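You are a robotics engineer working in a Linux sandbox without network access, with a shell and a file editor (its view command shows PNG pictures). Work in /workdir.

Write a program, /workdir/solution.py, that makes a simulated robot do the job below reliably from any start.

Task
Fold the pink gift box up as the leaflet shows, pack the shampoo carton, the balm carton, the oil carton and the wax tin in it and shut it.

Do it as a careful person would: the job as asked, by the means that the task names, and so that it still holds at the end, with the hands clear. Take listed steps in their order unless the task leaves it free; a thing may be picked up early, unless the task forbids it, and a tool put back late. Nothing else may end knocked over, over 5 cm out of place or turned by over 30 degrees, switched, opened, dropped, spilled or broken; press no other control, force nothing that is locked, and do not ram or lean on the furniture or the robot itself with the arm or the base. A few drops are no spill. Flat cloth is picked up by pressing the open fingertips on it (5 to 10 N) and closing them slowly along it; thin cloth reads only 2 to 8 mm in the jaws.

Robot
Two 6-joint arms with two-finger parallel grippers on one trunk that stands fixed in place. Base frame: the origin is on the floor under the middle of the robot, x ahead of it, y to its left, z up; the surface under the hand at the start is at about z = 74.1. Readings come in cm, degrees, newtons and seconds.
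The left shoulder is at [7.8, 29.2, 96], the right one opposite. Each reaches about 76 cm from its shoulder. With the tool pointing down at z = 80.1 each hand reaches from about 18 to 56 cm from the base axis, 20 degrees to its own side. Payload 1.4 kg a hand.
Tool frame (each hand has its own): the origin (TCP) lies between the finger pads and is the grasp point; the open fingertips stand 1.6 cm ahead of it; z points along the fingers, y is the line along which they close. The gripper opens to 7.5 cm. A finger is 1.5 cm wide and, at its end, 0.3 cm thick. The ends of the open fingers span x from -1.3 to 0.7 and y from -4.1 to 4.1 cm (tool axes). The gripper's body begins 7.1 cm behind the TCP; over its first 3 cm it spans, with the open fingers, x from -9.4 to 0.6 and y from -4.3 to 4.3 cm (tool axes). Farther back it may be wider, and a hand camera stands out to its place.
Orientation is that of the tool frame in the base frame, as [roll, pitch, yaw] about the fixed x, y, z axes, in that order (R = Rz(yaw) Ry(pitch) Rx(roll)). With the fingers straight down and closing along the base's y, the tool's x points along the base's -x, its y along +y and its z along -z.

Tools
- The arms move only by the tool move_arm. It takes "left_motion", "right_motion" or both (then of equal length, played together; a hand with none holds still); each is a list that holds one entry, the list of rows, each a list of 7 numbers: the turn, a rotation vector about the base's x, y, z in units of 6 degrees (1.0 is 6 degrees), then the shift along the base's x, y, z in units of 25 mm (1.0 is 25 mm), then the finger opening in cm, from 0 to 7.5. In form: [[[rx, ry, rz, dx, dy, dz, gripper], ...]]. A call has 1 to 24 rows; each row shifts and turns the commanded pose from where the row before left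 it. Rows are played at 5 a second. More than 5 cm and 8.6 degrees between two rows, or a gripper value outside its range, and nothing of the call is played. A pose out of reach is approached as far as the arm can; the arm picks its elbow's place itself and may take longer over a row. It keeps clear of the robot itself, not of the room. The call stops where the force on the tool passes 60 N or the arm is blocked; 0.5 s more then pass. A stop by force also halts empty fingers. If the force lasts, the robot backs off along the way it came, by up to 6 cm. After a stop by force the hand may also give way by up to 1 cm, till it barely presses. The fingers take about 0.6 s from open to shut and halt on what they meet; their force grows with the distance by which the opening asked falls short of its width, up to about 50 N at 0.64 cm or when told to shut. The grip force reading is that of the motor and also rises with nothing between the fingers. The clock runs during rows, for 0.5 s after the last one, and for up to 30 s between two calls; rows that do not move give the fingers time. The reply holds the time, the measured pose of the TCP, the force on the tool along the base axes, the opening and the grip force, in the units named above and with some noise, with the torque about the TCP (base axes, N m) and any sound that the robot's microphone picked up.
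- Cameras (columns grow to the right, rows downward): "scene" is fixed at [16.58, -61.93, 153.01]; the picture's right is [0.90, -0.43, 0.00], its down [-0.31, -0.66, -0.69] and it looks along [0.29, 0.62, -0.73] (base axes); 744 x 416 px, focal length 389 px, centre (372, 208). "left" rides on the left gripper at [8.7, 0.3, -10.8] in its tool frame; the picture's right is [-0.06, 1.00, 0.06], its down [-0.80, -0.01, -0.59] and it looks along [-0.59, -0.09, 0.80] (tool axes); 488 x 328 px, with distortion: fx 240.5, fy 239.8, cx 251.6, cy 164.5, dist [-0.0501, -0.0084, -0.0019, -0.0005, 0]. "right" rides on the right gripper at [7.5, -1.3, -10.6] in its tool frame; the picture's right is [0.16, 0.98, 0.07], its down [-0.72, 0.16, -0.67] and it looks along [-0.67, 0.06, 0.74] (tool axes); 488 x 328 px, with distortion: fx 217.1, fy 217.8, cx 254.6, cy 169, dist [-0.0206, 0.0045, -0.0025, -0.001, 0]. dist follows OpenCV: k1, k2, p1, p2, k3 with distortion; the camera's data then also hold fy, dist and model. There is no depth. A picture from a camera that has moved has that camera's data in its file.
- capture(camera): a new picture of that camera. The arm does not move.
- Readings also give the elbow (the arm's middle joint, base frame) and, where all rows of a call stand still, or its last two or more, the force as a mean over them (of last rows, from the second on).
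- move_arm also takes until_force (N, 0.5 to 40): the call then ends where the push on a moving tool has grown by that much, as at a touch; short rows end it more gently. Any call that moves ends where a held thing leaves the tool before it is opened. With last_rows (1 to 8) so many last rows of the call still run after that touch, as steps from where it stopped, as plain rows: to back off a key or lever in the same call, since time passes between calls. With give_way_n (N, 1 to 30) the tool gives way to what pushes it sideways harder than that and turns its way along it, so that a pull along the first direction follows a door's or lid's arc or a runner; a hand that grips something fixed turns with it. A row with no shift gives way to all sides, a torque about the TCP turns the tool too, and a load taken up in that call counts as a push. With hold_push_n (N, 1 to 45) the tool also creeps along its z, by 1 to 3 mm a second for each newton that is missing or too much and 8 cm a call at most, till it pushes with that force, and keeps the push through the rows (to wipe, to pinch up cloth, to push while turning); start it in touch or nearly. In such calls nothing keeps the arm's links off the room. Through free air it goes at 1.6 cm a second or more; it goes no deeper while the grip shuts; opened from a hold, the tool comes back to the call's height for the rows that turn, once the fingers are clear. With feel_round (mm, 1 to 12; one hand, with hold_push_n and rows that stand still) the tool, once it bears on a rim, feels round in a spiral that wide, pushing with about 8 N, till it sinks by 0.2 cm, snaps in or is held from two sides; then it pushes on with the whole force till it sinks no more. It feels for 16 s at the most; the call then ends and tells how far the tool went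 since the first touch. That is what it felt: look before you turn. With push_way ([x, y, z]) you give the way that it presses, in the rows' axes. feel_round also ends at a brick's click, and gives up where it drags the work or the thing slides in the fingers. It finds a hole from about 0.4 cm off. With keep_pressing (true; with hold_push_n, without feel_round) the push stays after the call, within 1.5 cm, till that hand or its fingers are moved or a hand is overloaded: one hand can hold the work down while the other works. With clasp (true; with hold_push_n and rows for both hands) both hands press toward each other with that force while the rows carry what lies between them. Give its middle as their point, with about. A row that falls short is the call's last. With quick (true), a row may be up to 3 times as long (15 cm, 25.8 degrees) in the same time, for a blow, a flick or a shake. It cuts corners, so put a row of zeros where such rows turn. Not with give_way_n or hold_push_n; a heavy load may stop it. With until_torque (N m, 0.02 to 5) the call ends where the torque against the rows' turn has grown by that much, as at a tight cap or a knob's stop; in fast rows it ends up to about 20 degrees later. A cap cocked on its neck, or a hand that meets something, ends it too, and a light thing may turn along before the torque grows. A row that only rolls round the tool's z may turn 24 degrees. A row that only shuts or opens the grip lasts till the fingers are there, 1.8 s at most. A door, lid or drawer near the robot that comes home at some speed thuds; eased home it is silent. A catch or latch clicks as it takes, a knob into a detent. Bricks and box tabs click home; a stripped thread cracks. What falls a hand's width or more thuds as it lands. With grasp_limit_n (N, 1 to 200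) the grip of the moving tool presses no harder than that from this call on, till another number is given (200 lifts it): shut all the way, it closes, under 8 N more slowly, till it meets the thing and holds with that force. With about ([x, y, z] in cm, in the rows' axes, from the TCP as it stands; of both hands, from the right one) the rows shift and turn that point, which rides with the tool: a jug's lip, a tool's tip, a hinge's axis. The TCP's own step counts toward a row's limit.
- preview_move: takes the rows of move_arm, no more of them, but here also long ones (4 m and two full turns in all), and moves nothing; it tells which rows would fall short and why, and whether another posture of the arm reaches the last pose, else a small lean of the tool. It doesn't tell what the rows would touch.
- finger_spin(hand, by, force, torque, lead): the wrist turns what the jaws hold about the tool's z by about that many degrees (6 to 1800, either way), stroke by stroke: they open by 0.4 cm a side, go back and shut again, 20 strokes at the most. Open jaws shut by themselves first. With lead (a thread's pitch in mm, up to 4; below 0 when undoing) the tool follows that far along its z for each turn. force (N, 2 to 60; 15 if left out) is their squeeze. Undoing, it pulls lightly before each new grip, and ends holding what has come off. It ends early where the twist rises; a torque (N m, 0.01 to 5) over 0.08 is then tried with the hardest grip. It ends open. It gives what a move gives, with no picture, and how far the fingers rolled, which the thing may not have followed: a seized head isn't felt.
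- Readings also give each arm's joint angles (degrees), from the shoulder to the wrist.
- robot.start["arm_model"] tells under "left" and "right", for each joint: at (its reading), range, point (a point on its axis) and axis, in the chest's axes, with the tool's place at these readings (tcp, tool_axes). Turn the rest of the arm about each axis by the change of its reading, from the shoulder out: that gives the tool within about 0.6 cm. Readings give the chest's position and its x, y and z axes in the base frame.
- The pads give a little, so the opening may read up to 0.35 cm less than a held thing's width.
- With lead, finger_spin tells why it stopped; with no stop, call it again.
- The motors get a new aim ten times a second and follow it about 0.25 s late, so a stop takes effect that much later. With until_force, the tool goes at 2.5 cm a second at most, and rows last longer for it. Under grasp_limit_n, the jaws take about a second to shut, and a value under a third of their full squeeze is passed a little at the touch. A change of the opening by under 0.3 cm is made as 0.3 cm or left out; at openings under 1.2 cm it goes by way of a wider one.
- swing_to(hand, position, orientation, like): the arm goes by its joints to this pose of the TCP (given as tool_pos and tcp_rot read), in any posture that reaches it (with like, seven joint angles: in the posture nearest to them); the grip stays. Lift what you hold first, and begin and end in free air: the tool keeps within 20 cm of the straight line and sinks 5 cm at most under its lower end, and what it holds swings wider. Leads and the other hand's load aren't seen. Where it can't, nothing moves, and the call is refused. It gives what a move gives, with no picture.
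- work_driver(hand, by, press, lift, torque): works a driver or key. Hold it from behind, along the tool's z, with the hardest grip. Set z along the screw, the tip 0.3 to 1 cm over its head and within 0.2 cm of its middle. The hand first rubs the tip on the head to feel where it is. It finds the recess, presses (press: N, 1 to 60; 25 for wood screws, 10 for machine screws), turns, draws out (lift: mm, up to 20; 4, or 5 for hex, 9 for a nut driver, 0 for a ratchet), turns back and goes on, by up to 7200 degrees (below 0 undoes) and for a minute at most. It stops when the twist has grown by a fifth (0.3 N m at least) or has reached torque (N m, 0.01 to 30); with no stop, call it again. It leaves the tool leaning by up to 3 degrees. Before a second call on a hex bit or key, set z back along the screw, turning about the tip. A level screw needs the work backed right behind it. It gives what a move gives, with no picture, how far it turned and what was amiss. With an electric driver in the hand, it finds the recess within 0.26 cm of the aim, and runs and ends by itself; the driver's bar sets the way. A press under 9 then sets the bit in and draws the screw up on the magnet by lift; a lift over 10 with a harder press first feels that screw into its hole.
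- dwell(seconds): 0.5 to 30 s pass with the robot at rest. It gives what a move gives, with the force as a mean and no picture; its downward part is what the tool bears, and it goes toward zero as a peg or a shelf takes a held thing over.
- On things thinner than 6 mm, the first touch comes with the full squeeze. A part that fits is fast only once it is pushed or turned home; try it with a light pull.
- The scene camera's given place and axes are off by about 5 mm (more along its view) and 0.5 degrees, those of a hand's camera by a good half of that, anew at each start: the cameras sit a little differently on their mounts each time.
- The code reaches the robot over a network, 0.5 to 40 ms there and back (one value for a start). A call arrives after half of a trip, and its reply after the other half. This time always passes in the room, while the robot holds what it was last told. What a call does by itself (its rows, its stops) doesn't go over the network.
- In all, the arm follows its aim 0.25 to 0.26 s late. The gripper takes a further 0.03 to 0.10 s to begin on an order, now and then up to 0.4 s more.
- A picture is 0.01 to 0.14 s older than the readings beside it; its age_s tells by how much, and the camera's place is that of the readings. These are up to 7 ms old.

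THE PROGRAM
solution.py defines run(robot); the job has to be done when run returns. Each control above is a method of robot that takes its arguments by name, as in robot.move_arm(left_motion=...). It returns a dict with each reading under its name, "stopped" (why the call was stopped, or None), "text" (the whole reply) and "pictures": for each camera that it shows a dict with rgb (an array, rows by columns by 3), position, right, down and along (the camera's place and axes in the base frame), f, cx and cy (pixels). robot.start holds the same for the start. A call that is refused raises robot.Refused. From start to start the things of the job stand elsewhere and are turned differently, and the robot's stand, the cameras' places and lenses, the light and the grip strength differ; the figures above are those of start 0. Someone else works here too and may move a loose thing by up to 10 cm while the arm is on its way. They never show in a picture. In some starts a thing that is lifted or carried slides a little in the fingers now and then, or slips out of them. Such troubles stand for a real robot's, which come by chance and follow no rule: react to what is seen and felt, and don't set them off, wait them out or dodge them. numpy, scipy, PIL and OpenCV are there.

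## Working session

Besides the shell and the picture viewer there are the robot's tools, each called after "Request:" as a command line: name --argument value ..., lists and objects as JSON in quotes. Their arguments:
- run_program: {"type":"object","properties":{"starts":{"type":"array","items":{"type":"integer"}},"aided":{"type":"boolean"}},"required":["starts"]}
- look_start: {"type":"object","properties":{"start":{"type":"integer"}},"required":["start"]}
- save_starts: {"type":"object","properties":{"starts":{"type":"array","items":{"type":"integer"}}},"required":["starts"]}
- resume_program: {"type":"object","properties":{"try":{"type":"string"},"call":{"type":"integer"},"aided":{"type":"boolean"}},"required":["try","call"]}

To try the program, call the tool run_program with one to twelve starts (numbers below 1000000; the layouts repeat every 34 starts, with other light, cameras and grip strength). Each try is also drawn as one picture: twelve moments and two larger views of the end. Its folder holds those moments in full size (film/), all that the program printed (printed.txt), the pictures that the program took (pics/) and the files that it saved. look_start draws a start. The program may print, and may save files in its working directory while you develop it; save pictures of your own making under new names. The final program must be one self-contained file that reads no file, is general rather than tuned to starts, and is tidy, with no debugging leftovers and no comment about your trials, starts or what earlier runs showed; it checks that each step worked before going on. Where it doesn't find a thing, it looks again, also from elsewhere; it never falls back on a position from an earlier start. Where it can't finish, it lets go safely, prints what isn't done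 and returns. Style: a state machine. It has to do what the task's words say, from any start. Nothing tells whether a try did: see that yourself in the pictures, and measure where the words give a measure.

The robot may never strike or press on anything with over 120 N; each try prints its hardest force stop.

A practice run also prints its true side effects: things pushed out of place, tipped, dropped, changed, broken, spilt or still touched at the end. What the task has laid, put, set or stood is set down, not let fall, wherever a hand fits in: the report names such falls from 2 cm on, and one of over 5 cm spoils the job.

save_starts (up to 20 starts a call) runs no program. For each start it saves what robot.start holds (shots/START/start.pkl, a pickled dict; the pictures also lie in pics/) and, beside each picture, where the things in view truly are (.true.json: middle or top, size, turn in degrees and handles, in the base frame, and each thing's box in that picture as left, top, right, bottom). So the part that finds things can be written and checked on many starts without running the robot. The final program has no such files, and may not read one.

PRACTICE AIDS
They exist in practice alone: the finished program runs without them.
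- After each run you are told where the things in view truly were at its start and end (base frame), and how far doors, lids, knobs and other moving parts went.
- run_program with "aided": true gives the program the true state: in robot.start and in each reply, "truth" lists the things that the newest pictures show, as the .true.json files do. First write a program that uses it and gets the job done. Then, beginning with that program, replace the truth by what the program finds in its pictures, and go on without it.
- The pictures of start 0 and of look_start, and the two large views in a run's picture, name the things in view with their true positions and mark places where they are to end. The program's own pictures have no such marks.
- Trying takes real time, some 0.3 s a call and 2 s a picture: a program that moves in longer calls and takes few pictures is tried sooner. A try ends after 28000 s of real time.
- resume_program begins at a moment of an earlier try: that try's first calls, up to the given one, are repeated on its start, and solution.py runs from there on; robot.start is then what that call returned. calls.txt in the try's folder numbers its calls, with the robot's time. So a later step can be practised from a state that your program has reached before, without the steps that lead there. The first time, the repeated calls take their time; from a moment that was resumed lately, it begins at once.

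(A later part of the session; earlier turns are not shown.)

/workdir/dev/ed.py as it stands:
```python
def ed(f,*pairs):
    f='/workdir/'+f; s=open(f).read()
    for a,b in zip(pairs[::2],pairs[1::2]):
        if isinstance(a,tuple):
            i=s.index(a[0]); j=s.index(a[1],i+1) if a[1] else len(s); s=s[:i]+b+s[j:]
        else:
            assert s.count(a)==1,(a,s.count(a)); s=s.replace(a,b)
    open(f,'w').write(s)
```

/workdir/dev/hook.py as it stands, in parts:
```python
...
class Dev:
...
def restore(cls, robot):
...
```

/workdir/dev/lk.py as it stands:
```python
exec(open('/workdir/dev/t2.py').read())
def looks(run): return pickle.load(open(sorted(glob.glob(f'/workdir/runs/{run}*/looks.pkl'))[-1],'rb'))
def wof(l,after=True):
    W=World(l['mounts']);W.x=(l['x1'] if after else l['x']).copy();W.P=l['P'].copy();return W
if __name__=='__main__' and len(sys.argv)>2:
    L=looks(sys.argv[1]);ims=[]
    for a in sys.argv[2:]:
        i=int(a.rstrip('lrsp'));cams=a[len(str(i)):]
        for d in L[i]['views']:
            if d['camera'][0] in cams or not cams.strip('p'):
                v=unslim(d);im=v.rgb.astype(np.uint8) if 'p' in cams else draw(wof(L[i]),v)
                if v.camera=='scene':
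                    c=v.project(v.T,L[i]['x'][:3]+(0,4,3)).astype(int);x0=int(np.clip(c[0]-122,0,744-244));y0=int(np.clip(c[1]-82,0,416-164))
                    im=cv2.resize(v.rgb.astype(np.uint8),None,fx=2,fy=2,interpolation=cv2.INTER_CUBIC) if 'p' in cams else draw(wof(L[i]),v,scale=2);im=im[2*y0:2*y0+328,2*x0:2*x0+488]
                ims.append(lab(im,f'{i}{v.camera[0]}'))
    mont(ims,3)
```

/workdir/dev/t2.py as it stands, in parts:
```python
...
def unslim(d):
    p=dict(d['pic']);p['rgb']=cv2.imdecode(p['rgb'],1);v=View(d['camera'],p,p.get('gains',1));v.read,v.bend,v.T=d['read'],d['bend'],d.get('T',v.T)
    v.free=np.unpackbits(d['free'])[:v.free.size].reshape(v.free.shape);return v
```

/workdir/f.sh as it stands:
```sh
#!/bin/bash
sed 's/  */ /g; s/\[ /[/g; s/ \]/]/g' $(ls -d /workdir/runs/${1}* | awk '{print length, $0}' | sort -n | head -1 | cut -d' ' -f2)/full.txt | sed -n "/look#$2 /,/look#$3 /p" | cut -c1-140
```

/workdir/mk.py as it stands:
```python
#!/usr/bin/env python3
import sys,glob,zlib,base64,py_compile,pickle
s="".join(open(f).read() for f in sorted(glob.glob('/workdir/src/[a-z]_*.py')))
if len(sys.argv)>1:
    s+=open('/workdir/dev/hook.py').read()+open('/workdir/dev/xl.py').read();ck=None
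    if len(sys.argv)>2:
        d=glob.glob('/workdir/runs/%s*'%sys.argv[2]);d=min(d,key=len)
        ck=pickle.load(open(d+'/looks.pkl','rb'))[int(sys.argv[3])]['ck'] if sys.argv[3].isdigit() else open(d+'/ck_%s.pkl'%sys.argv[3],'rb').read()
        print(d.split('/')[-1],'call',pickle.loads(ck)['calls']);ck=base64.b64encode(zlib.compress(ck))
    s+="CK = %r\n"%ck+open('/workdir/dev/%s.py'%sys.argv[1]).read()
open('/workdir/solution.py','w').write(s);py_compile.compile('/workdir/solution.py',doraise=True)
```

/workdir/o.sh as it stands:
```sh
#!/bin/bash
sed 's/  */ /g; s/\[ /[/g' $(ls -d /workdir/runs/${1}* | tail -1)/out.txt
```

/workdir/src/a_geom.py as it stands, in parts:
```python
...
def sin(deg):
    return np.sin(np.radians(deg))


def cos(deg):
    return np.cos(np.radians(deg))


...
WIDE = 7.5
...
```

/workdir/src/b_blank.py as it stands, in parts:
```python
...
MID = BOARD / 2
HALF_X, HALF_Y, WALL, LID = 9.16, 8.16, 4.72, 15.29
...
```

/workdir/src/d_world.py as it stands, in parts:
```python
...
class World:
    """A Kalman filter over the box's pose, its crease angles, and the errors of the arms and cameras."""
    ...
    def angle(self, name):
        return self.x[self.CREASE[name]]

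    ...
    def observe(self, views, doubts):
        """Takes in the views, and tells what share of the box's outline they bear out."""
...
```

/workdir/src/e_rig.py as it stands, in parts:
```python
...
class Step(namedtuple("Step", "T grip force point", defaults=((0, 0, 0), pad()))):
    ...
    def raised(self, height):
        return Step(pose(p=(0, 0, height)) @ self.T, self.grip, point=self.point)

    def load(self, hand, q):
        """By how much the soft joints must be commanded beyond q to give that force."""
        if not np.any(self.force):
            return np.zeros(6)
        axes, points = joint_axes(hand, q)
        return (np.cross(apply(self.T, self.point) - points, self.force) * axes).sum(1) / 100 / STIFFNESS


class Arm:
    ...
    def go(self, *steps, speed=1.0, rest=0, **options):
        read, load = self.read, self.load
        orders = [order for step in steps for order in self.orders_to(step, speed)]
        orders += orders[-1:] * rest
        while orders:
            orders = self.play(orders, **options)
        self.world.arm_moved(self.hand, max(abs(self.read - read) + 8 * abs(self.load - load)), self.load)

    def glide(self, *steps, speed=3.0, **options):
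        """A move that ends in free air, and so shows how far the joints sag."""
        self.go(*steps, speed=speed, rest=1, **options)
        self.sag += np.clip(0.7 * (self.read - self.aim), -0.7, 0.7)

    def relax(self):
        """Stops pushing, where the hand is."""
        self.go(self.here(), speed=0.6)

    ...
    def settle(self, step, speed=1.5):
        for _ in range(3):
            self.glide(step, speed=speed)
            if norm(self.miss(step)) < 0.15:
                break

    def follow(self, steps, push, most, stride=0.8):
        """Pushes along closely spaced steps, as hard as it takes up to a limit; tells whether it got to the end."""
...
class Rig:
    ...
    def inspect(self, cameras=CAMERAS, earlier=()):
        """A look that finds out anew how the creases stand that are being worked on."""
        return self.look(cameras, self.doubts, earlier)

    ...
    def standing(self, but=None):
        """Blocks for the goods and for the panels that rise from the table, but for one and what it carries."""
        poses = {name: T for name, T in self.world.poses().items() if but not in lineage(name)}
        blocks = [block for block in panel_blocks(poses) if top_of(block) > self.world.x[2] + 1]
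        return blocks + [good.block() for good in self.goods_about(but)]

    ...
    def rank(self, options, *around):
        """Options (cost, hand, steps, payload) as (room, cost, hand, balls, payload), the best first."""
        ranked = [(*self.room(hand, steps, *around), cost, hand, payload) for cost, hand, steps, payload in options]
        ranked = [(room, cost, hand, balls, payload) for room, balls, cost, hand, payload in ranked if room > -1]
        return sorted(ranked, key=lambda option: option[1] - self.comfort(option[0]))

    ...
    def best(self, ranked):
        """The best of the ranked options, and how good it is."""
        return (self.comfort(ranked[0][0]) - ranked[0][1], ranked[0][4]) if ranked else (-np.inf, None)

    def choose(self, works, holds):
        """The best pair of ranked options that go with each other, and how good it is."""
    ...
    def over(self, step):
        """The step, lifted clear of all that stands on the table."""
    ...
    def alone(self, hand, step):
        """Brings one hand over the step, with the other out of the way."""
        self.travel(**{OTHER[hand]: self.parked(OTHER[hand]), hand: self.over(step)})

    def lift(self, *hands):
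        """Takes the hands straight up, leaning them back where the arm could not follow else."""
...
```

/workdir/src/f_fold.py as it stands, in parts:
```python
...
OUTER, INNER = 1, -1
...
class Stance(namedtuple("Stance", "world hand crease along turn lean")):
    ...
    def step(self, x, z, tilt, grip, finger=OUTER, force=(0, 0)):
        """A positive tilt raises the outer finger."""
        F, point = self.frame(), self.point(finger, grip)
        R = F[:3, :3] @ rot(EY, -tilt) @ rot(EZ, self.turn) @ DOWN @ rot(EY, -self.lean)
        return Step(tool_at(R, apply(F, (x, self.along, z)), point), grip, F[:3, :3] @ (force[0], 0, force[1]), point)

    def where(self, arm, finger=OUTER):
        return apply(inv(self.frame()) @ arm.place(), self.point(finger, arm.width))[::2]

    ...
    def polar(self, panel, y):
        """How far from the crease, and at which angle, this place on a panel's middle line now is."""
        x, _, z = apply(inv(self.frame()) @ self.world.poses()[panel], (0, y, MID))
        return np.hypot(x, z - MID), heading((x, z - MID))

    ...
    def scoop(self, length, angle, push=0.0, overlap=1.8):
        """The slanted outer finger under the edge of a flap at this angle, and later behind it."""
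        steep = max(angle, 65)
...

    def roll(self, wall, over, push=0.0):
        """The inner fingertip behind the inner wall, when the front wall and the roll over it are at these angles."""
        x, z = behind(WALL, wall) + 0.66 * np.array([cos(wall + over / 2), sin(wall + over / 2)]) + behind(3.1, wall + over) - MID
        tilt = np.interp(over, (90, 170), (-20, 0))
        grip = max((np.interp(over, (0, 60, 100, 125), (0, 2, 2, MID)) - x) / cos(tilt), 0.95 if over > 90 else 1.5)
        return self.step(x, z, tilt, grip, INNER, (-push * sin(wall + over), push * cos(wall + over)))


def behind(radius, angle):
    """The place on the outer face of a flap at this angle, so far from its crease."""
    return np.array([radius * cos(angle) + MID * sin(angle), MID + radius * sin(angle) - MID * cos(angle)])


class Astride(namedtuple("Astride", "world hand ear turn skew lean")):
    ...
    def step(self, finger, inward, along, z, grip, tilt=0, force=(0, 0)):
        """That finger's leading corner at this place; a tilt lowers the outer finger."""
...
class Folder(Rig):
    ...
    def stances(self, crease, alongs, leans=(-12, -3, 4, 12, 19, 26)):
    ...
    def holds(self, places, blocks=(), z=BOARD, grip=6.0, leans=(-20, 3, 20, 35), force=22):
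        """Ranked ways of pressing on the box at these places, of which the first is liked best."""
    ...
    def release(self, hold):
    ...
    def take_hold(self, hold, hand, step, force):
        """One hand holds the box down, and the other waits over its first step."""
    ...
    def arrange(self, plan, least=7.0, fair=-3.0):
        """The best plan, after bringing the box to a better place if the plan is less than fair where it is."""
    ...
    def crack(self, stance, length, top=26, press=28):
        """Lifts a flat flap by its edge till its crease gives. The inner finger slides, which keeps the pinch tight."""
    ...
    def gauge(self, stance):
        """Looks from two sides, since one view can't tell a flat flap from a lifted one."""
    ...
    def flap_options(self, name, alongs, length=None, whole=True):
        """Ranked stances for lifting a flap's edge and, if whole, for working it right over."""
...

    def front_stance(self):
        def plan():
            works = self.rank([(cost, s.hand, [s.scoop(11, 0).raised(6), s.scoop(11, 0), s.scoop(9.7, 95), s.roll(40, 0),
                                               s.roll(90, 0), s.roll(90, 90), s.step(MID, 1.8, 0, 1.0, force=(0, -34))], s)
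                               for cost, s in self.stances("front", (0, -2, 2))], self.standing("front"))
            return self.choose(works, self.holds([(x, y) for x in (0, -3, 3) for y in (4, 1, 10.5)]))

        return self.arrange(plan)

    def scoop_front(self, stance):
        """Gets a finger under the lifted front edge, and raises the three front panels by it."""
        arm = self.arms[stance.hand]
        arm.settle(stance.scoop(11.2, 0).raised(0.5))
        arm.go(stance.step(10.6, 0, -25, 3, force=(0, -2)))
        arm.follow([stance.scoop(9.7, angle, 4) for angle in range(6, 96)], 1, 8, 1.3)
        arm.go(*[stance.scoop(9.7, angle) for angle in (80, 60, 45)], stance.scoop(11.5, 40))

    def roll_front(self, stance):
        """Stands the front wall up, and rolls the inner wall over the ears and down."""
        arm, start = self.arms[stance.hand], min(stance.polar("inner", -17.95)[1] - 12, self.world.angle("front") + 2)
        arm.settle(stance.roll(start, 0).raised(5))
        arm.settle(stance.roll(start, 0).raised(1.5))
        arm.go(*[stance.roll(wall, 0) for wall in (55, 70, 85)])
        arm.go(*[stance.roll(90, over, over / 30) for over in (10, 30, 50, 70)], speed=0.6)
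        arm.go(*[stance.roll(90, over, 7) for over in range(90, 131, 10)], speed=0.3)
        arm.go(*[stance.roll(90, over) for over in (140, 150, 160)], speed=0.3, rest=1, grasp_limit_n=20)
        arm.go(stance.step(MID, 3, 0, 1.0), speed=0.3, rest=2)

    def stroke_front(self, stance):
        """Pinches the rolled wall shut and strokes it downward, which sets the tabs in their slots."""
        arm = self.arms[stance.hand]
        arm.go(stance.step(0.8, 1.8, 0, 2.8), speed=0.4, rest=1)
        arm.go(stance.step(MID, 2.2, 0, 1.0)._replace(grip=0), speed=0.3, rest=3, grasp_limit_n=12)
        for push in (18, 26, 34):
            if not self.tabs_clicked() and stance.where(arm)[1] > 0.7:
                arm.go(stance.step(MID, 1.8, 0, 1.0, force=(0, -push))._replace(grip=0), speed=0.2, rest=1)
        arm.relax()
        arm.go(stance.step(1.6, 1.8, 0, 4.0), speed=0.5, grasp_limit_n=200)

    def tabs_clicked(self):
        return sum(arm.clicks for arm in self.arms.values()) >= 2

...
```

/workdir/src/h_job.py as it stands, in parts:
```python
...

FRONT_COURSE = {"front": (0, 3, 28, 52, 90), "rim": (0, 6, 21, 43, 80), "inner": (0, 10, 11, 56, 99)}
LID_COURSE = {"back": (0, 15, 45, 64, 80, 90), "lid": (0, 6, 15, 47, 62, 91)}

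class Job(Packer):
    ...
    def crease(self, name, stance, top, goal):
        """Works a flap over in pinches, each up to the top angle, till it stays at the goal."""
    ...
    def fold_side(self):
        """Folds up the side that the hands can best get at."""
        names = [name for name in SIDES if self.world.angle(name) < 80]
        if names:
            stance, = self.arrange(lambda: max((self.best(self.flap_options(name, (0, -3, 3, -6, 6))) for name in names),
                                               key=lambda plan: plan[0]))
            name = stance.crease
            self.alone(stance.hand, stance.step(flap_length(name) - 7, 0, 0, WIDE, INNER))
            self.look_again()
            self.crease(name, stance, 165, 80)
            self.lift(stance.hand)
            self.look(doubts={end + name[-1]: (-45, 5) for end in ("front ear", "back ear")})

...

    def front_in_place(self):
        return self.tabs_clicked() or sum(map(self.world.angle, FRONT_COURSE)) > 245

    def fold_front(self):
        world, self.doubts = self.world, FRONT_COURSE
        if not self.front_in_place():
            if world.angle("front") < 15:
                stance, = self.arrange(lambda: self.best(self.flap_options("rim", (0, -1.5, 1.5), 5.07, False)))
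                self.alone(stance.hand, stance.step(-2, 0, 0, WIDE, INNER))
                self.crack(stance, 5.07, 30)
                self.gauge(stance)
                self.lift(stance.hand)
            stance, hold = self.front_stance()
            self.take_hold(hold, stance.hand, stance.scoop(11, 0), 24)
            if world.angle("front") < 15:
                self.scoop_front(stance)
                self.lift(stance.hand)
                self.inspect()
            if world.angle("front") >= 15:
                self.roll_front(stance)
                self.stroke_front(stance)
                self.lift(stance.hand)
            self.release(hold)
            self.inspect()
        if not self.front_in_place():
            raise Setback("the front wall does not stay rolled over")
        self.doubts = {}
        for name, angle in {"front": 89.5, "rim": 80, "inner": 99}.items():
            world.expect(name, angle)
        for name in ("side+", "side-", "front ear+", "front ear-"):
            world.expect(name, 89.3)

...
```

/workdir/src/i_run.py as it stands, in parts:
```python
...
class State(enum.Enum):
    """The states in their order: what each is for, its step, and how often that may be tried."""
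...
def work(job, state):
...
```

```bash
cd /workdir && ./o.sh 036 | cut -c1-150 | tail -22; echo; ./o.sh 037 | cut -c1-150 | tail -32
```

```text
 >> heard: click, click
 r [-0.1 -8.3 1.3] m [-0.1 -0. -0.7] F [2 -1 -32] g0.9/12 rim=80 inner=100
 >> stops so far: 1, the hardest at 89 N
 >> stopped in row 3 (right hand): the force on the tool passed its limit at 89 N (the readings are from after the stop); the commanded pose is now th
 r [-0.2 -10.1 0.2] m [-0.2 -1.4 -0.8] F [2 0 -1] g1.9/0 
Traceback (most recent call last):
 File "solution.py", line 1215, in run
 try: main(Spy(robot))
 ~~~~^^^^^^^^^^^^
 File "solution.py", line 1259, in main
 arm.go(st.step(0.6, 1.0, 0, 3.8), speed=0.3, rest=1)
 ~~~~~~^^^^^^^^^^^^^^^^^^^^^^^^^^^^^^^^^^^^^^^^^^^^^^
 File "solution.py", line 1170, in go
 try: _go(self, *steps, **kw)
 ~~~^^^^^^^^^^^^^^^^^^^^
 File "solution.py", line 685, in go
 orders = self.play(orders, **options)
 File "solution.py", line 677, in play
 raise Setback(f"the {self.hand} arm was stopped")
<run_path>.Setback: the right arm was stopped

END call 518 t=692 be-=92 fe-=90 rim=80 front=90 inner=101 s-=89 be+=93 s+=89 fe+=90 box=37.3,-3.9,-11,t0

 look#4 c546 l sup 0.90 [-0.6 -1.6 0.3 -2.2] fe-:94/90 be+:97/93 s+:92/89 fe+:93/89
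 l [-6.5 24.1 -0.1] m [-0.9 0.3 -0.4] F [1 1 -26] g6.1/13 w-=6
 l [-6.5 24.1 0.4] m [0.6 0.3 0.1] F [1 -1 -28] g5.7/0 w-=0
 look#5 c558 ls sup 0.81 [-0.8 -1.6 0.3 -2.1] w-:-1/0 fe-:94/90 be+:97/93 fe+:93/89
 look#6 c560 l sup 0.92 [-0.8 -1.6 0.3 -2.1] fe-:94/90 be+:97/93 fe+:93/89
 l [-6.5 23.9 0.1] m [-0.9 0.1 -0.2] F [-3 -2 -26] g6.3/7 box=35.5,-3.0,-11,t0
 l [-6.5 23.9 -0.1] m [-0.9 0.1 -0.4] F [0 2 -25] g6.0/9 w-=6
 l [-6.8 24. 0.4] m [0.5 0.2 0.1] F [3 0 -28] g5.6/0 w-=0
 look#7 c572 ls sup 0.80 [-0.8 -1.5 0.3 -2.7] w-:-1/0 fe-:94/90 be+:97/93 fe+:93/89
 look#8 c574 l sup 0.92 [-0.8 -1.5 0.2 -2.7] fe-:94/90 be+:97/93 fe+:93/89
 l [-6.7 24.1 -0.1] m [-1.1 0.3 -0.4] F [1 -3 -26] g6.0/0 box=35.2,-3.0,-11,t0
 look#9 c584 ls sup 0.92 [-0.8 -1.5 0.2 -2.5] w-:-1/0 fe-:94/90 be+:97/93 fe+:93/89
 look#10 c586 l sup 0.92 [-0.8 -1.5 0.2 -2.5] fe-:94/90 be+:97/93 fe+:93/89
 l [-6.3 24. -0. ] m [-0.7 0.2 -0.3] F [1 1 -25] g6.2/9 w-=6
 l [-6.4 24.1 0.4] m [0.5 0.3 0.1] F [1 -1 -28] g5.7/0 w-=0
 look#11 c598 ls sup 0.92 [-0.8 -1.5 0.2 -2.1] w-:-1/0 fe-:94/90 be+:97/93 fe+:93/89
 look#12 c600 l sup 0.94 [-0.8 -1.6 0.2 -2.1] fe-:94/90 be+:97/93 fe+:93/89
 l [-6.3 24.2 0.1] m [-0.7 0.4 -0.2] F [-4 -1 -25] g6.2/5 box=34.9,-2.9,-11,t0
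 l [-6.4 24. -0.1] m [-0.8 0.2 -0.4] F [1 0 -25] g6.0/7 w-=6
 l [-6.5 24.1 0.4] m [0.6 0.3 0.1] F [0 -1 -28] g5.6/0 w-=0
 look#13 c611 ls sup 0.94 [-0.8 -1.5 0.2 -1.9] w-:-1/0 fe-:94/90 be+:97/93 fe+:93/89
 look#14 c613 l sup 0.93 [-0.7 -1.6 0.1 -1.9] fe-:94/90 be+:97/93 fe+:93/89
 l [-6.4 24. -0.1] m [-0.8 0.2 -0.4] F [1 -1 -27] g6.3/12 w-=6
 l [-6.3 24.1 0.4] m [0.7 0.3 0.1] F [1 0 -28] g5.8/0 w-=0
 l [-6.7 23.6 2.4] m [0.3 -0.2 -0.1] F [0 1 0] g7.4/0 box=34.6,-2.9,-10,t0
 look#15 c623 ls sup 0.97 [-0.7 -1.5 0.1 -2.7] w-:-1/0 fe-:94/90 be+:97/93 fe+:93/89
 look#16 c625 l sup 0.92 [-0.7 -1.5 0.1 -2.7] fe-:94/90 be+:97/93 fe+:93/89
 l [-6.5 24. -0. ] m [-0.9 0.2 -0.3] F [1 2 -26] g6.0/10 w-=7
 l [-6.6 24. 0.4] m [0.6 0.2 0.1] F [2 -1 -26] g5.5/0 w-=0
 look#17 c637 ls sup 0.94 [-0.7 -1.5 0.1 -2.3] w-:-1/0 fe-:94/90 be+:97/93 fe+:93/89
CHECKPOINT w1 call 639 t=855 be-=92 fe-=90 rim=79 front=90 inner=100 s-=89 be+=93 s+=89 fe+=89 box=34.4,-2.9,-10,t0
END call 639 t=855 be-=92 fe-=90 rim=79 front=90 inner=100 s-=89 be+=93 s+=89 fe+=89 box=34.4,-2.9,-10,t0
```

```bash
cd /workdir && ./o.sh 036 | cut -c1-150 | head -16; echo; ./o.sh 034 | cut -c1-150 | head -24
```

```text
 r [0. -8.3 2.2] m [0. 0.5 -0.6] F [0 -3 5] g2.8/2 inner=85
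 r [0.2 -8.3 2.1] m [0.2 0. -0.7] F [1 0 6] g0.9/16 rim=69 front=90 inner=111
 r [0.2 -8.2 2.1] m [0.2 0.1 0.1] F [1 0 -9] g0.9/16 
 r [0.2 -8.1 2.1] m [0.2 0.2 0.1] F [0 1 -19] g0.9/16 
 r [0.2 -8.1 1.9] m [0.2 0.2 -0.1] F [0 0 -26] g0.9/16 
 >> heard: click, click
 r [-0.1 -8.3 1.3] m [-0.1 -0. -0.7] F [2 -1 -32] g0.9/12 rim=80 inner=100
 >> stops so far: 1, the hardest at 89 N
 >> stopped in row 3 (right hand): the force on the tool passed its limit at 89 N (the readings are from after the stop); the commanded pose is now th
 r [-0.2 -10.1 0.2] m [-0.2 -1.4 -0.8] F [2 0 -1] g1.9/0 
Traceback (most recent call last):
 File "solution.py", line 1215, in run
 try: main(Spy(robot))
 ~~~~^^^^^^^^^^^^
 File "solution.py", line 1259, in main
 arm.go(st.step(0.6, 1.0, 0, 3.8), speed=0.3, rest=1)

 r [0. -15.5 9.1] m [0. -0. -0.1] F [1 0 1] g1.5/0 
 r [-0.1 -15.5 5.6] m [-0.1 0. -0.1] F [0 -1 -1] g1.5/0 
 r [-0.3 -9.8 8.3] m [-0.3 -0.8 -0.3] F [3 3 -1] g1.5/0 rim=30 front=60 inner=15
 r [-0.2 -4.5 7.2] m [-0.2 0.4 0.6] F [0 1 -4] g5.6/0 rim=43 front=88 inner=23
 r [0. -4.8 5.1] m [0. -0.2 -0.4] F [-2 -2 -5] g6.0/2 rim=79 front=76 inner=25
 r [-0.1 -4.7 5. ] m [-0.1 -0.1 0.1] F [1 -1 -6] g6.0/1 
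 r [-0. -4.6 4.9] m [-0. 0. 0.5] F [1 -2 -7] g5.0/2 fe-=94 front=78 fe+=94
 r [-0.1 -5. 4.5] m [-0.1 -0.2 0.7] F [1 -1 -9] g4.0/5 inner=32 s-=89 s+=90
 r [-0.1 -5.6 4.1] m [-0.1 -0.5 0.9] F [0 -2 -12] g3.5/10 fe-=89 rim=59 inner=64 fe+=89
CHECKPOINT rolled call 506 t=674 be-=92 fe-=89 rim=59 front=77 inner=64 s-=89 be+=93 s+=90 fe+=89 box=37.3,-3.9,-11,t0
 r [-0.2 -5.6 4.1] m [-0.2 -0.2 1.3] F [2 4 -6] g3.1/9 fe-=94 rim=55 front=82 inner=68
 r [-0.2 -6. 3.9] m [-0.2 -0.1 1.5] F [2 3 -6] g2.6/7 fe-=91 rim=57 front=84 inner=74
 >> stopped in row 3 (right hand): the held thing left the tool; the commanded pose is now the measured one
 r [-0.1 -6.4 3.4] m [-0.1 -0.1 1.3] F [1 1 -8] g1.9/1 fe-=89 rim=76 front=87 inner=72
 r [-0.1 -6.8 3.4] m [-0.1 -0. 1.5] F [1 0 -7] g1.6/8 inner=84
 r [-0.1 -7.2 3.2] m [-0.1 0.2 1.4] F [3 2 -9] g1.2/20 rim=74 front=90 inner=95
 r [-0.1 -7.2 3.2] m [-0.1 0.2 1.4] F [1 1 -11] g1.2/19 
 r [-0.1 -7.1 3.2] m [-0.1 0.2 1.4] F [2 1 -10] g1.1/26 rim=72 inner=98
 r [-0.1 -7.1 3.2] m [-0.1 0.2 1.4] F [0 1 -10] g1.1/36 
 r [0. -6. 2.8] m [0. -0.2 0.4] F [0 0 -2] g2.6/0 rim=65 front=86 inner=82
 r [0.1 -5. 3.7] m [0.1 -0.2 -0. ] F [-3 -1 1] g4.0/0 rim=56 front=79 inner=69
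 r [0.2 -7.3 9.2] m [0.1 -0.4 -0.3] F [2 1 1] g4.0/0 rim=43 front=52 inner=56
 look#0 c521 lrs sup 0.43 [-0.8 -1.6 0.2 -2. ] fe-:94/89 rim:21/43 front:28/52 inner:11/56 fe+:93/89
END call 521 t=691 be-=92 fe-=89 rim=43 front=52 inner=56 s-=89 be+=93 s+=89 fe+=89 box=37.3,-3.8,-11,t0
```

```bash
cd /workdir && cat > /tmp/e.py <<'EOF'
exec(open('dev/ed.py').read())
ed('src/f_fold.py',
('    def roll(self, wall, over','def behind('), '''    def roll(self, radius, angle, push=0.0, outside=0.0):
        """The inner fingertip behind the rising front panels, so far from their crease; the outer one follows lower down."""
        x, z = behind(radius, angle)
        return self.step(x + outside, z, -30, np.interp(z, (1, 4), (1.0, 3.3)), INNER, (-push, 0))

    def sleeve(self, z, grip, inward=0.0, down=0.0, tilt=0.0):
        """The jaws over the upright front wall, with the outer fingertip against it at this height."""
        return self.step(MID, z, tilt, grip, OUTER, (-inward, -down))


''',
('    def front_stance','    def tabs_clicked'), '''    def front_stance(self):
        def plan():
            works = self.rank([(cost, s.hand, [s.scoop(11, 0).raised(6), s.scoop(11, 0), s.scoop(9.7, 95), s.roll(6, 30, 0, 4),
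                                               s.roll(6, 116, 7), s.sleeve(1.8, 1.0, 0, 34), s.sleeve(1.8, 6)], s)
                               for cost, s in self.stances("front", (0, -2, 2))], self.standing("front"))
            return self.choose(works, self.holds([(x, y) for x in (0, -3, 3) for y in (4, 5.5)]))

        return self.arrange(plan)

    def scoop_front(self, stance):
        """Gets a finger under the lifted front edge, and raises the three front panels by it."""
        arm, length = self.arms[stance.hand], stance.polar("inner", -17.9)[0]
        arm.settle(stance.scoop(11.2, 0).raised(0.5))
        arm.go(stance.step(10.6, 0, -25, 3, force=(0, -2)))
        arm.follow([stance.scoop(length, angle, 4) for angle in range(6, 96)], 1, 8, 1.3)
        arm.go(*[stance.scoop(length, angle) for angle in (80, 60, 45)], stance.scoop(11.5, 40))

    def roll_front(self, stance):
        """Stands the front wall up and rolls it over the ears. The push is close to the rim, so that both its creases give."""
        arm, (radius, start) = self.arms[stance.hand], stance.polar("inner", -14.5)
        start = np.clip(start - 6, 12, 65)
        outside = stance.roll(radius, start, 0, max(behind(*stance.polar("inner", -18.2))[0] - radius * cos(start), 0) + 1.5)
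        arm.glide(self.over(outside))
        arm.settle(outside)
        arm.go(*[stance.roll(radius, angle, angle / 30) for angle in np.linspace(start, 90, 6)], speed=0.6)
        arm.go(stance.sleeve(3.9, 3.3, 8, 2, -30), speed=0.3, rest=1)
        arm.go(stance.sleeve(3.4, 3.0, 7, 8, -15), speed=0.3, rest=1)
        for down in (10, 16, 22):
            if stance.where(arm, INNER)[1] > 2.4:
                arm.go(stance.sleeve(2.2, 2.8, 4, down), speed=0.3, rest=1)

    def stroke_front(self, stance):
        """Pinches the rolled wall shut and strokes it downward, which sets the tabs in their slots."""
        arm = self.arms[stance.hand]
        arm.go(stance.sleeve(2.3, 2.8), speed=0.4, rest=1)
        arm.go(stance.sleeve(2.3, 1.0)._replace(grip=0), speed=0.3, rest=3, grasp_limit_n=12)
        for down in (18, 26, 34):
            if not self.tabs_clicked() and stance.where(arm)[1] > 0.7:
                arm.go(stance.sleeve(1.8, 1.0, 0, down)._replace(grip=0), speed=0.2, rest=1)
        arm.relax()
        arm.go(stance.step(0.8, 1.8, 0, 6.8), speed=0.5, grasp_limit_n=200)

''')
ed('src/h_job.py',
('    def front_in_place','        if not self.front_in_place():\n            raise'), '''    def front_turn(self):
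        return sum(map(self.world.angle, FRONT_COURSE))

    def front_in_place(self):
        return self.tabs_clicked() or self.front_turn() > 245

    def fold_front(self):
        world, self.doubts = self.world, FRONT_COURSE
        if not self.front_in_place():
            if self.front_turn() < 18:
                stance, = self.arrange(lambda: self.best(self.flap_options("rim", (0, -1.5, 1.5), 5.07, False)))
                self.alone(stance.hand, stance.step(-2, 0, 0, WIDE, INNER))
                self.crack(stance, 5.07, 30)
                self.gauge(stance)
                self.lift(stance.hand)
            stance, hold = self.front_stance()
            self.take_hold(hold, stance.hand, stance.scoop(11, 0), 24)
            if self.front_turn() < 42:
                self.scoop_front(stance)
                self.lift(stance.hand)
                self.inspect()
            if self.front_turn() >= 42:
                self.roll_front(stance)
                self.stroke_front(stance)
                self.lift(stance.hand)
            self.release(hold)
            self.inspect()
''')
EOF
python3 /tmp/e.py && cat > dev/x1.py <<'EOF'
def main(robot):
    Dev.cheat = False; Dev.verbose = 0; Dev.maxfails = 1; Dev.until = "fold_tucks"
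    work(restore(Job, robot), State.FRONT)
EOF
./mk.py x1 055 fold_ears
```

```text
055_start14 call 410
```

Request:
resume_program --try "055_start14" --call 410 --aided true

```text
start 14: the program ran to its end; ended at 743 s after 151 calls; force stops 1, the hardest at 60 N; side effects: care box inner is still touched; picture: runs/056_start14/film.png
truly, at the start (base frame, cm): pink gift box middle [39.6, -3.4, 74.2], turned -9.0 degrees; shampoo carton middle [37.3, -35.5, 75.2], turned -90.0 degrees; pink gift box inside top [39.6, -3.3, 74.4], turned -9.0 degrees; balm carton middle [54.0, 34.3, 75.1], turned 18.0 degrees; oil carton middle [52.1, -31.5, 75.1], turned -6.0 degrees; wax tin middle [44.3, 46.0, 75.2], turned -179.0 degrees; pink gift box left lid wing middle [32.6, 18.8, 74.2], turned to 0.0 degrees (shut 90.0, open 0.0); pink gift box lid middle [42.9, 16.8, 74.2], turned to 0.0 degrees (shut 90.0, open 0.0); pink gift box left back ear middle [29.9, 8.8, 74.2], turned to 0.0 degrees (shut 90.0, open 0.0); pink gift box lid flap middle [44.4, 26.3, 74.2], turned to 0.0 degrees (shut 90.0, open 0.0); pink gift box back wall middle [41.3, 7.0, 74.2], turned to -0.0 degrees (shut 90.0, open 0.0); pink gift box left front ear middle [26.5, -12.2, 74.2], turned to -0.0 degrees (shut 90.0, open 0.0); pink gift box wall top middle [37.5, -16.5, 74.2], turned to -0.0 degrees (shut 90.0, open 0.0); pink gift box right lid wing middle [53.3, 15.5, 74.2], turned to 0.0 degrees (shut 90.0, open 0.0); pink gift box front wall middle [37.9, -13.8, 74.2], turned to -0.0 degrees (shut 90.0, open 0.0); pink gift box inner wall middle [37.0, -19.1, 74.2], turned to 0.0 degrees (shut 90.0, open 0.0)
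truly, at the end (base frame, cm): pink gift box middle [39.7, -4.1, 74.2], turned 1.0 degrees; shampoo carton middle [37.3, -35.5, 75.2], turned -90.0 degrees; pink gift box inside top [39.7, -3.9, 74.4], turned 1.0 degrees; balm carton middle [54.0, 34.3, 75.1], turned 18.0 degrees; oil carton middle [52.1, -31.5, 75.1], turned -6.0 degrees; wax tin middle [44.3, 46.0, 75.2], turned -179.0 degrees; pink gift box inner wall middle [39.9, -11.8, 80.1], turned to 19.0 degrees (shut 90.0, open 0.0); pink gift box wall top middle [39.9, -14.0, 78.8], turned to 66.6 degrees (shut 90.0, open 0.0); pink gift box right front ear middle [46.4, -11.6, 77.0], turned to 93.5 degrees (shut 90.0, open 0.0); pink gift box front wall middle [39.9, -13.3, 76.4], turned to 64.5 degrees (shut 90.0, open 0.0); pink gift box left front ear middle [33.4, -11.9, 76.9], turned to 92.3 degrees (shut 90.0, open 0.0); pink gift box right side middle [49.2, -3.9, 76.6], turned to 82.3 degrees (shut 90.0, open 0.0); pink gift box left side middle [30.3, -4.3, 76.6], turned to 84.2 degrees (shut 90.0, open 0.0); pink gift box right back ear middle [46.4, 3.7, 76.9], turned to 92.8 degrees (shut 90.0, open 0.0); pink gift box left back ear middle [32.8, 3.5, 76.8], turned to 91.0 degrees (shut 90.0, open 0.0); pink gift box back wall middle [39.5, 6.4, 74.2], turned to -0.0 degrees (shut 90.0, open 0.0)
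truly, parts that move: pink gift box left lid wing turns from 90 (shut) to 0 (open) degrees: 0 at the start, 0 to 0.1 on the way, 0.1 at the end; pink gift box lid turns from 90 (shut) to 0 (open) degrees: 0 at the start, 0 to 0.2 on the way, 0 at the end; pink gift box left back ear turns from 90 (shut) to 0 (open) degrees: 0 at the start, -26.2 to 172 on the way, 91 at the end; pink gift box lid flap turns from 90 (shut) to 0 (open) degrees: 0 at the start, 0 to 0 on the way, 0 at the end; pink gift box back wall turns from 90 (shut) to 0 (open) degrees: -0 at the start, -0.4 to 0.4 on the way, -0 at the end; pink gift box left front ear turns from 90 (shut) to 0 (open) degrees: -0 at the start, -25.9 to 172 on the way, 92.3 at the end; pink gift box wall top turns from 90 (shut) to 0 (open) degrees: -0 at the start, -0.1 to 88.6 on the way, 66.6 at the end; pink gift box right lid wing turns from 90 (shut) to 0 (open) degrees: 0 at the start, 0 to 0.1 on the way, 0.1 at the end
```

```bash
cd /workdir && ./o.sh | cut -c1-160 | tail -70
```

```text
== fold_front
 crack right rim -1.5 90 12 5.1 30
 look#1 c427 rs 0.88 [-0.9 -1.7 0.1 -2.6] rim:0/0 front:2/0 inner:3/6
 press left [-3.0, 5.5, 0.3] 300 35 6.0 24
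 scoop_front right front 2 90 4
 look#3 c452 lrs 0.82 [-0.9 -1.6 0.1 -2.6] rim:22/24 front:29/27 inner:12/12
 roll_front right front 2 90 4
 stroke_front right front 2 90 4
 look#4 c475 lrs 0.78 [-0.9 -1.6 0.1 -2.5] rim:76/40 front:78/78 inner:88/13
SETBACK the front wall does not stay rolled over fold_front ['fold_front']
 cpu 25
== recover
 look#5 c486 lrs 0.84 [-0.9 -1.5 0.1 -2. ] rim:56/36 front:59/58 inner:73/12
 cpu 1
== fold_front
 look#6 c491 lrs 0.70 [-0.9 -1.5 0.1 -2. ] rim:52/36 inner:72/12
 press left [-3.0, 5.5, 0.3] 300 35 6.0 24
 roll_front right front 2 90 4
 stroke_front right front 2 90 4
 look#7 c518 lrs 0.79 [-0.9 -1.5 0.1 -2. ] rim:80/41 front:81/82 inner:91/13
CK fold_front c518 t=699 be-=91 fe-=92 rim=41 front=82 inner=13 s-=79 be+=93 fe+=94 s+=78 box=39.8,-5.5,1,t0
 cpu 32
== press_tabs
 look#8 c522 r 0.53 [-0.8 -1.8 0.1 -2. ] rim:80/44 front:90/76 inner:99/14 s-:89/79 s+:89/78
 press right [0.0, -7.7, 5.0] 90 0 0.3 14
 look#9 c533 lrs 0.72 [-0.9 -1.6 0.1 -2. ] rim:80/53 front:90/82 inner:99/13 s-:89/84 s+:89/82
 look#10 c535 r 0.46 [-0.4 -1.8 0.1 -1.1] rim:80/51 front:90/70 inner:99/13 s-:89/84 s+:89/82
 press right [-4.0, -7.7, 5.0] 90 0 0.3 14
 look#11 c547 lrs 0.69 [-0.8 -1.5 0.1 -1.6] rim:80/58 front:90/79 inner:99/13 s-:89/84 s+:89/82
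 look#12 c549 r 0.52 [-1.3 -1.6 0.1 -2.5] rim:80/58 front:90/70 inner:99/14 s-:89/84 s+:89/82
 press right [4.0, -7.7, 5.0] 90 0 0.3 14
 look#13 c561 lrs 0.71 [-0.8 -1.6 0.1 -2. ] rim:80/67 front:90/64 inner:99/19 s-:89/84 s+:89/82
SETBACK the tabs have not clicked home press_tabs ['press_tabs']
 cpu 2
END call 561 t=743 be-=91 fe-=92 rim=67 front=64 inner=19 s-=84 be+=93 fe+=94 s+=82 box=39.7,-4.1,1,t0
```

```bash
cd /workdir && ./f.sh 056 3 4 | grep -v "^ l \["; python3 dev/lk.py 056 4rs 7r
```

```text
 look#3 c452 lrs 0.82 [-0.9 -1.6 0.1 -2.6] rim:22/24 front:29/27 inner:12/12
 roll_front right front 2 90 4
 r [2. -16.5 8.9] m [-0. 0. -0.3] F [2 0 0] g2.7/0 
 r [1.8 -16.5 2.9] m [-0.2 0.1 -0.2] F [-1 -1 0] g2.7/0 
 r [1.7 -16.5 2.8] m [-0.3 0.1 -0.3] F [0 0 0] g2.7/0 
 r [1.8 -16.4 2.9] m [-0.2 0.2 -0.2] F [0 0 1] g2.7/0 
 r [2.1 -8.3 6.] m [0.1 0.1 -0.3] F [-3 2 2] g3.3/0 rim=27 front=86
 r [1.9 -9.2 4.] m [-0.1 -0.9 0.1] F [0 10 -3] g3.2/0 fe-=145 rim=45 front=98 inner=16 s-=78 fe+=152 s+=79
 r [2.2 -8.6 4.4] m [0.2 -0.3 1.] F [1 8 -12] g2.9/0 fe-=152 rim=57 front=102 s-=74 s+=74
 r [2.2 -8.5 5.1] m [0.2 -0.2 2.9] F [3 7 -22] g2.9/0 
 r [2.3 -8.5 5.1] m [0.3 -0.2 2.9] F [3 6 -25] g2.9/0 inner=14
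 r [2.3 -8.5 4.9] m [0.3 -0.1 2.7] F [0 8 -31] g2.9/0 rim=59
 stroke_front right front 2 90 4
 r [2.3 -8.6 5.2] m [0.3 -0.3 2.9] F [-1 2 -13] g2.9/0 
 r [2.3 -6.7 5.3] m [0.3 1.6 3.] F [1 -3 -11] g0.0/3 fe-=144 front=98 inner=16 fe+=144
 r [2.4 -6.4 4.9] m [0.4 1.9 3.1] F [4 0 -28] g0.0/2 fe-=149 rim=63 front=100 inner=13 s-=77 fe+=149 s+=77
 r [2.1 -6.5 4.4] m [0.1 1.8 2.6] F [3 1 -35] g0.0/2 rim=65 inner=10
 r [2.1 -6.5 4.3] m [0.1 1.8 2.5] F [2 1 -42] g0.0/2 rim=68 inner=7
 r [2.2 -6.2 5.6] m [0.1 -0.2 1.2] F [2 2 -3] g0.0/1 fe-=126 rim=52 front=96 inner=14 fe+=127
 r [2.4 -12.8 6.3] m [0.4 -3.8 4.5] F [3 9 -16] g6.7/0 fe-=128 rim=57 fe+=130
 r [2.2 -10. 8.9] m [-0. -0.5 0.4] F [1 1 1] g6.8/0 fe-=92 rim=40 front=78 fe+=94
 look#4 c475 lrs 0.78 [-0.9 -1.6 0.1 -2.5] rim:76/40 front:78/78 inner:88/13
```

View /workdir/v/a.png

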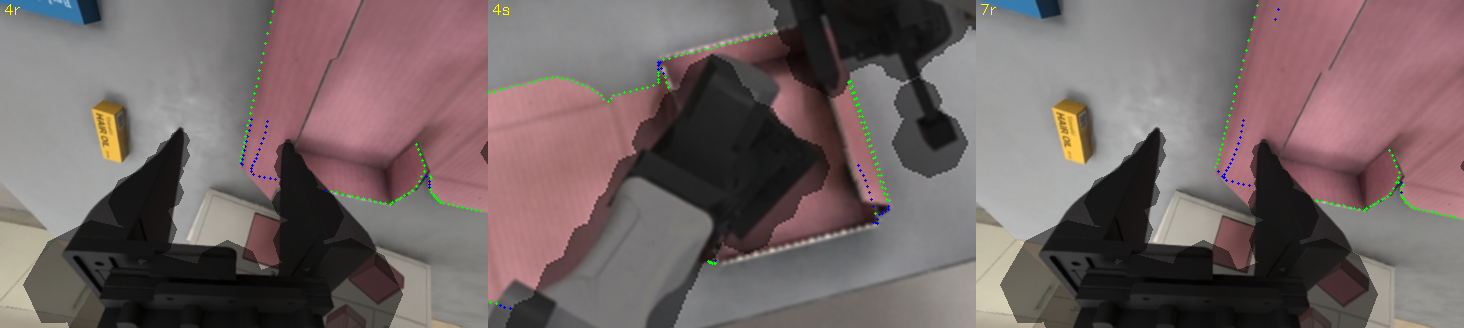

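```bash
cd /workdir && cat dev/off.py; sed -n '/^def visible_edges/,$p' src/c_view.py
```

```text
exec(open('/workdir/dev/lk.py').read().split("if __name__")[0])
def job_at(run,i):
    d=min(glob.glob(f'/workdir/runs/{run}*'),key=len)
    d=pickle.loads(pickle.load(open(d+'/looks.pkl','rb'))[i]['ck']) if isinstance(i,int) else pickle.load(open(d+f'/ck_{i}.pkl','rb'))
    rig=Job.__new__(Job); rig.__dict__.update(d["rig"]); rig.world=World(None); rig.world.__dict__.update(d["world"]); rig.arms={}
    rig.world.goods={n: Good(*g) for n,g in d["goods"].items()}; rig.world.packed={n: Good(*g) for n,g in d["packed"].items()}
    for h in HANDS:
        a=rig.arms[h]=Arm.__new__(Arm); a.__dict__.update(d["arms"][h]); a.world,a.carried=rig.world,a.carried and Good(*a.carried)
    rig.truth=d
    return rig
def short(s): return None if s is None else tuple(np.round(x,1).tolist() if isinstance(x,(float,tuple)) else x for x in s[1:])
def visible_edges(view, eye, poses):
    """The edge samples at which this view should show pink giving way to something else."""
    T = np.array([poses[name] for name in NAMES])[EDGE_PANEL]
    R, origin = T[:, :3, :3], eye[:3, 3]
    middle = np.einsum("nij,nj->ni", R, EDGE_PLACE) + T[:, :3, 3]
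    out = np.einsum("nij,nj->ni", R, EDGE_OUT)
    facing = ((origin - middle) * R[:, :, 2]).sum(1) / norm(origin - middle)
    face = R[:, :, 2] * np.sign(facing)[:, None]
    place = middle + MID * face
    px = view.project(eye, place)
    along = view.project(eye, place + 0.6 * np.cross(face, out)) - px
    length = norm(along) + 1e-6
    normal = along[:, ::-1] * (-1, 1) / length[:, None]
    depth = apply(inv(eye), place)[:, 2]
    k = np.flatnonzero((depth > 3) & (abs(facing) > 0.12) & view.shows(px))
    k = k[(1 - first_hit(poses, origin, place[k])) * depth[k] < 0.3]
    beyond = place[k] + (2.5 * depth[k] / view.f[0])[:, None] * normal[k] @ eye[:3, :2].T
    cut_width = ((view.project(eye, place[k] - BOARD * face[k]) - px[k]) * normal[k]).sum(1)
    k = k[np.isinf(first_hit(poses, origin, beyond)) | (EDGE_CUT[k] & (cut_width > 1.4))]
    return Edges(EDGE_PANEL[k], place[k], px[k], normal[k], length[k])


def find_edges(view, edges, reach):
    """How far along each normal the nearest drop in pink lies (pixels), and whether there is one."""
    far = int(2 * np.max(reach)) + 4
    steps = np.arange(-far, far + 1)
    lines = edges.px[:, None] + steps[None, :, None] * edges.normal[:, None]
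    pink = sample(view.pink, lines)
    level = max(np.percentile(pink.max(1), 65), 15)
    pink = np.minimum(pink, 1.3 * level) / level
    drop = pink[:, :-2] - pink[:, 2:]
    score = drop * view.shows(lines[:, 1:-1]) * np.exp(-0.5 * (steps[1:-1] / (np.reshape(reach, (-1, 1)) + 1)) ** 2)
    score[:, 1:-1] *= (drop[:, 1:-1] >= drop[:, 2:]) & (drop[:, 1:-1] >= drop[:, :-2]) & (drop[:, 1:-1] > 0.17)
    i, j = np.arange(len(drop)), score[:, 2:-2].argmax(1) + 2
    a, b, c = drop[i, j - 1], drop[i, j], drop[i, j + 1]
    return steps[j + 1] + np.clip(0.5 * (c - a) / np.maximum(2 * b - a - c, 1e-3), -0.5, 0.5), score[i, j] > 0
```

```bash
cd /workdir; cat dev/lk.py; cat > dev/t5.py <<'EOF'
exec(open('/workdir/dev/lk.py').read().split("if __name__")[0])
import time
def replay(run, i, doubts):
    d=min(glob.glob(f'/workdir/runs/{run}*'),key=len); L=pickle.load(open(d+'/looks.pkl','rb'))[i]
    W=World(L['mounts']); W.x,W.P=L['x'].copy(),L['P'].copy()
    views=[unslim(v) for v in L['views']]
    t=time.time(); s=W.observe(views,doubts)
    print(run,i,'%.2f'%s,{n:(round(W.angle(n)),round(L['ang'].get(n,0))) for n in doubts},'%.1fs'%(time.time()-t))
    return W,views,L
EOF
```

```text
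exec(open('/workdir/dev/t2.py').read())
def looks(run): return pickle.load(open(sorted(glob.glob(f'/workdir/runs/{run}*/looks.pkl'))[-1],'rb'))
def wof(l,after=True):
    W=World(l['mounts']);W.x=(l['x1'] if after else l['x']).copy();W.P=l['P'].copy();return W
if __name__=='__main__' and len(sys.argv)>2:
    L=looks(sys.argv[1]);ims=[]
    for a in sys.argv[2:]:
        i=int(a.rstrip('lrsp'));cams=a[len(str(i)):]
        for d in L[i]['views']:
            if d['camera'][0] in cams or not cams.strip('p'):
                v=unslim(d);im=v.rgb.astype(np.uint8) if 'p' in cams else draw(wof(L[i]),v)
                if v.camera=='scene':
                    c=v.project(v.T,L[i]['x'][:3]+(0,4,3)).astype(int);x0=int(np.clip(c[0]-122,0,744-244));y0=int(np.clip(c[1]-82,0,416-164))
                    im=cv2.resize(v.rgb.astype(np.uint8),None,fx=2,fy=2,interpolation=cv2.INTER_CUBIC) if 'p' in cams else draw(wof(L[i]),v,scale=2);im=im[2*y0:2*y0+328,2*x0:2*x0+488]
                ims.append(lab(im,f'{i}{v.camera[0]}'))
    mont(ims,3)
```

```bash
cd /workdir && cat >> dev/t5.py <<'EOF'
if __name__=='__main__':
    C={"front": (0, 3, 3, 28, 58, 82, 64, 50, 90), "rim": (0, 3, 6, 21, 30, 40, 55, 43, 80), "inner": (0, 8, 50, 11, 14, 14, 30, 60, 99)}
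    for run,ids in (('055',(50,52,54,55,56,57)),('056',(1,3,4,5,6,7,9,13))):
        for i in ids: replay(run,i,C)
EOF
./mk.py >/dev/null; python3 dev/t5.py
```

```text
055 50 0.86 {'front': (2, 0), 'rim': (-3, 0), 'inner': (7, 6)} 1.3s
055 52 0.87 {'front': (3, 2), 'rim': (10, 6), 'inner': (47, 53)} 1.2s
055 54 0.91 {'front': (4, 2), 'rim': (12, 6), 'inner': (46, 53)} 1.7s
055 55 0.90 {'front': (5, 2), 'rim': (8, 6), 'inner': (49, 53)} 1.3s
055 56 0.86 {'front': (41, 42), 'rim': (27, 6), 'inner': (18, 36)} 1.3s
055 57 0.54 {'front': (81, 80), 'rim': (60, 20), 'inner': (78, 106)} 1.1s
056 1 0.87 {'front': (2, 0), 'rim': (-4, 0), 'inner': (8, 6)} 1.3s
056 3 0.83 {'front': (29, 27), 'rim': (14, 24), 'inner': (20, 12)} 1.4s
056 4 0.86 {'front': (79, 78), 'rim': (37, 40), 'inner': (15, 13)} 1.3s
056 5 0.85 {'front': (61, 58), 'rim': (55, 36), 'inner': (41, 12)} 1.6s
056 6 0.84 {'front': (61, 58), 'rim': (31, 36), 'inner': (13, 12)} 1.4s
056 7 0.86 {'front': (83, 82), 'rim': (37, 41), 'inner': (16, 13)} 1.3s
056 9 0.79 {'front': (82, 82), 'rim': (51, 53), 'inner': (21, 13)} 1.5s
056 13 0.79 {'front': (61, 64), 'rim': (62, 67), 'inner': (32, 19)} 1.6s
```

```bash
cd /workdir && cat > /tmp/e.py <<'EOF'
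exec(open('dev/ed.py').read())
ed('src/f_fold.py',
('    def roll(self, radius','def behind('), '''    def roll(self, wall, over, push=0.0, outside=0.0):
        """The inner fingertip behind the inner wall, when the front wall and the roll over it are at these angles.

        It starts near the rim, so that both creases of the rim give. The outer one ends behind the front wall."""
        x, z = (behind(WALL, wall) + 0.66 * np.array([cos(wall + over / 2), sin(wall + over / 2)])
                + behind(np.interp(over, (0, 90, 140), (2.0, 2.3, 3.1)), wall + over) - MID)
        tilt = np.interp(over, (95, 160), (-30, 0))
        grip = np.interp(z, (1, 4), (1.0, 3.4)) if over < 95 else max((0.25 - x) / cos(tilt), 0.95)
        return self.step(x + outside, z, tilt, grip, INNER, (-push * sin(wall + over), push * cos(wall + over)))

    def sleeve(self, z, grip, down=0.0, gap=0.0):
        """The jaws over the upright front wall, with the outer fingertip at this height and gap from it."""
        return self.step(MID + gap, z, 0, grip, OUTER, (0, -down))


''',
'''s.roll(6, 30, 0, 4),
                                               s.roll(6, 116, 7), s.sleeve(1.8, 1.0, 0, 34), s.sleeve(1.8, 6)], s)''',
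'''s.roll(25, 30, 0, 3),
                                               s.roll(90, 90, 7), s.sleeve(1.8, 1.0, 34), s.sleeve(1.8, 6)], s)''',
('    def roll_front','    def tabs_clicked'), '''    def roll_front(self, stance):
        """Stands the front wall up, and rolls the inner wall over the ears and down."""
        arm, angle = self.arms[stance.hand], self.world.angle
        wall, bent = np.clip(angle("front") - 8, 0, 50), min(angle("rim") + angle("inner"), 90)
        outside = stance.roll(wall, bent, 0, 1.2 + 2.6 * max(cos(wall + bent), 0))
        arm.glide(self.over(outside))
        arm.settle(outside)
        arm.go(*[stance.roll(wall, bent, wall / 60) for wall in np.linspace(wall, 86, 5)], speed=0.7)
        arm.go(*[stance.roll(88, over, 3.5) for over in np.linspace(bent, 94, 5)], speed=0.4)
        arm.go(*[stance.roll(88, over, 7) for over in range(100, 131, 10)], speed=0.3)
        arm.go(*[stance.roll(90, over) for over in (140, 150, 160)], speed=0.3, rest=1, grasp_limit_n=20)
        arm.go(stance.sleeve(3, 1.0), speed=0.3, rest=2)

    def stroke_front(self, stance):
        """Pinches the rolled wall shut and strokes it downward, which sets the tabs in their slots."""
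        arm = self.arms[stance.hand]
        arm.go(stance.sleeve(1.8, 2.8, gap=0.6), speed=0.4, rest=1)
        arm.go(stance.sleeve(2.2, 1.0)._replace(grip=0), speed=0.3, rest=3, grasp_limit_n=12)
        for down in (18, 26, 34):
            if not self.tabs_clicked() and stance.where(arm)[1] > 0.7 and arm.width > 0.5:
                arm.go(stance.sleeve(1.8, 1.0, down)._replace(grip=0), speed=0.2, rest=1)
        arm.relax()
        arm.go(stance.sleeve(max(stance.where(arm)[1], 1.8), 6.8, gap=0.6), speed=0.5, grasp_limit_n=200)

''')
ed('src/h_job.py', ('FRONT_COURSE = ','LID_COURSE = '), '''FRONT_COURSE = {"front": (0, 3, 3, 28, 58, 82, 64, 50, 90), "rim": (0, 3, 6, 21, 30, 40, 55, 43, 80),
                "inner": (0, 8, 50, 11, 14, 14, 30, 60, 99)}
''',
'self.world.angle(name) < 80]','self.world.angle(name) < 82]','self.crease(name, stance, 165, 80)','self.crease(name, stance, 172, 85)')
EOF
python3 /tmp/e.py && ./mk.py x1 056 3 && cat > dev/x1.py <<'EOF'
def main(robot):
    Dev.cheat = False; Dev.verbose = 0; Dev.maxfails = 1; Dev.until = "fold_tucks"
    work(restore(Job, robot), State.FRONT)
EOF
./mk.py x1 055 fold_ears
```

```text
056_start14 call 452
055_start14 call 410
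```

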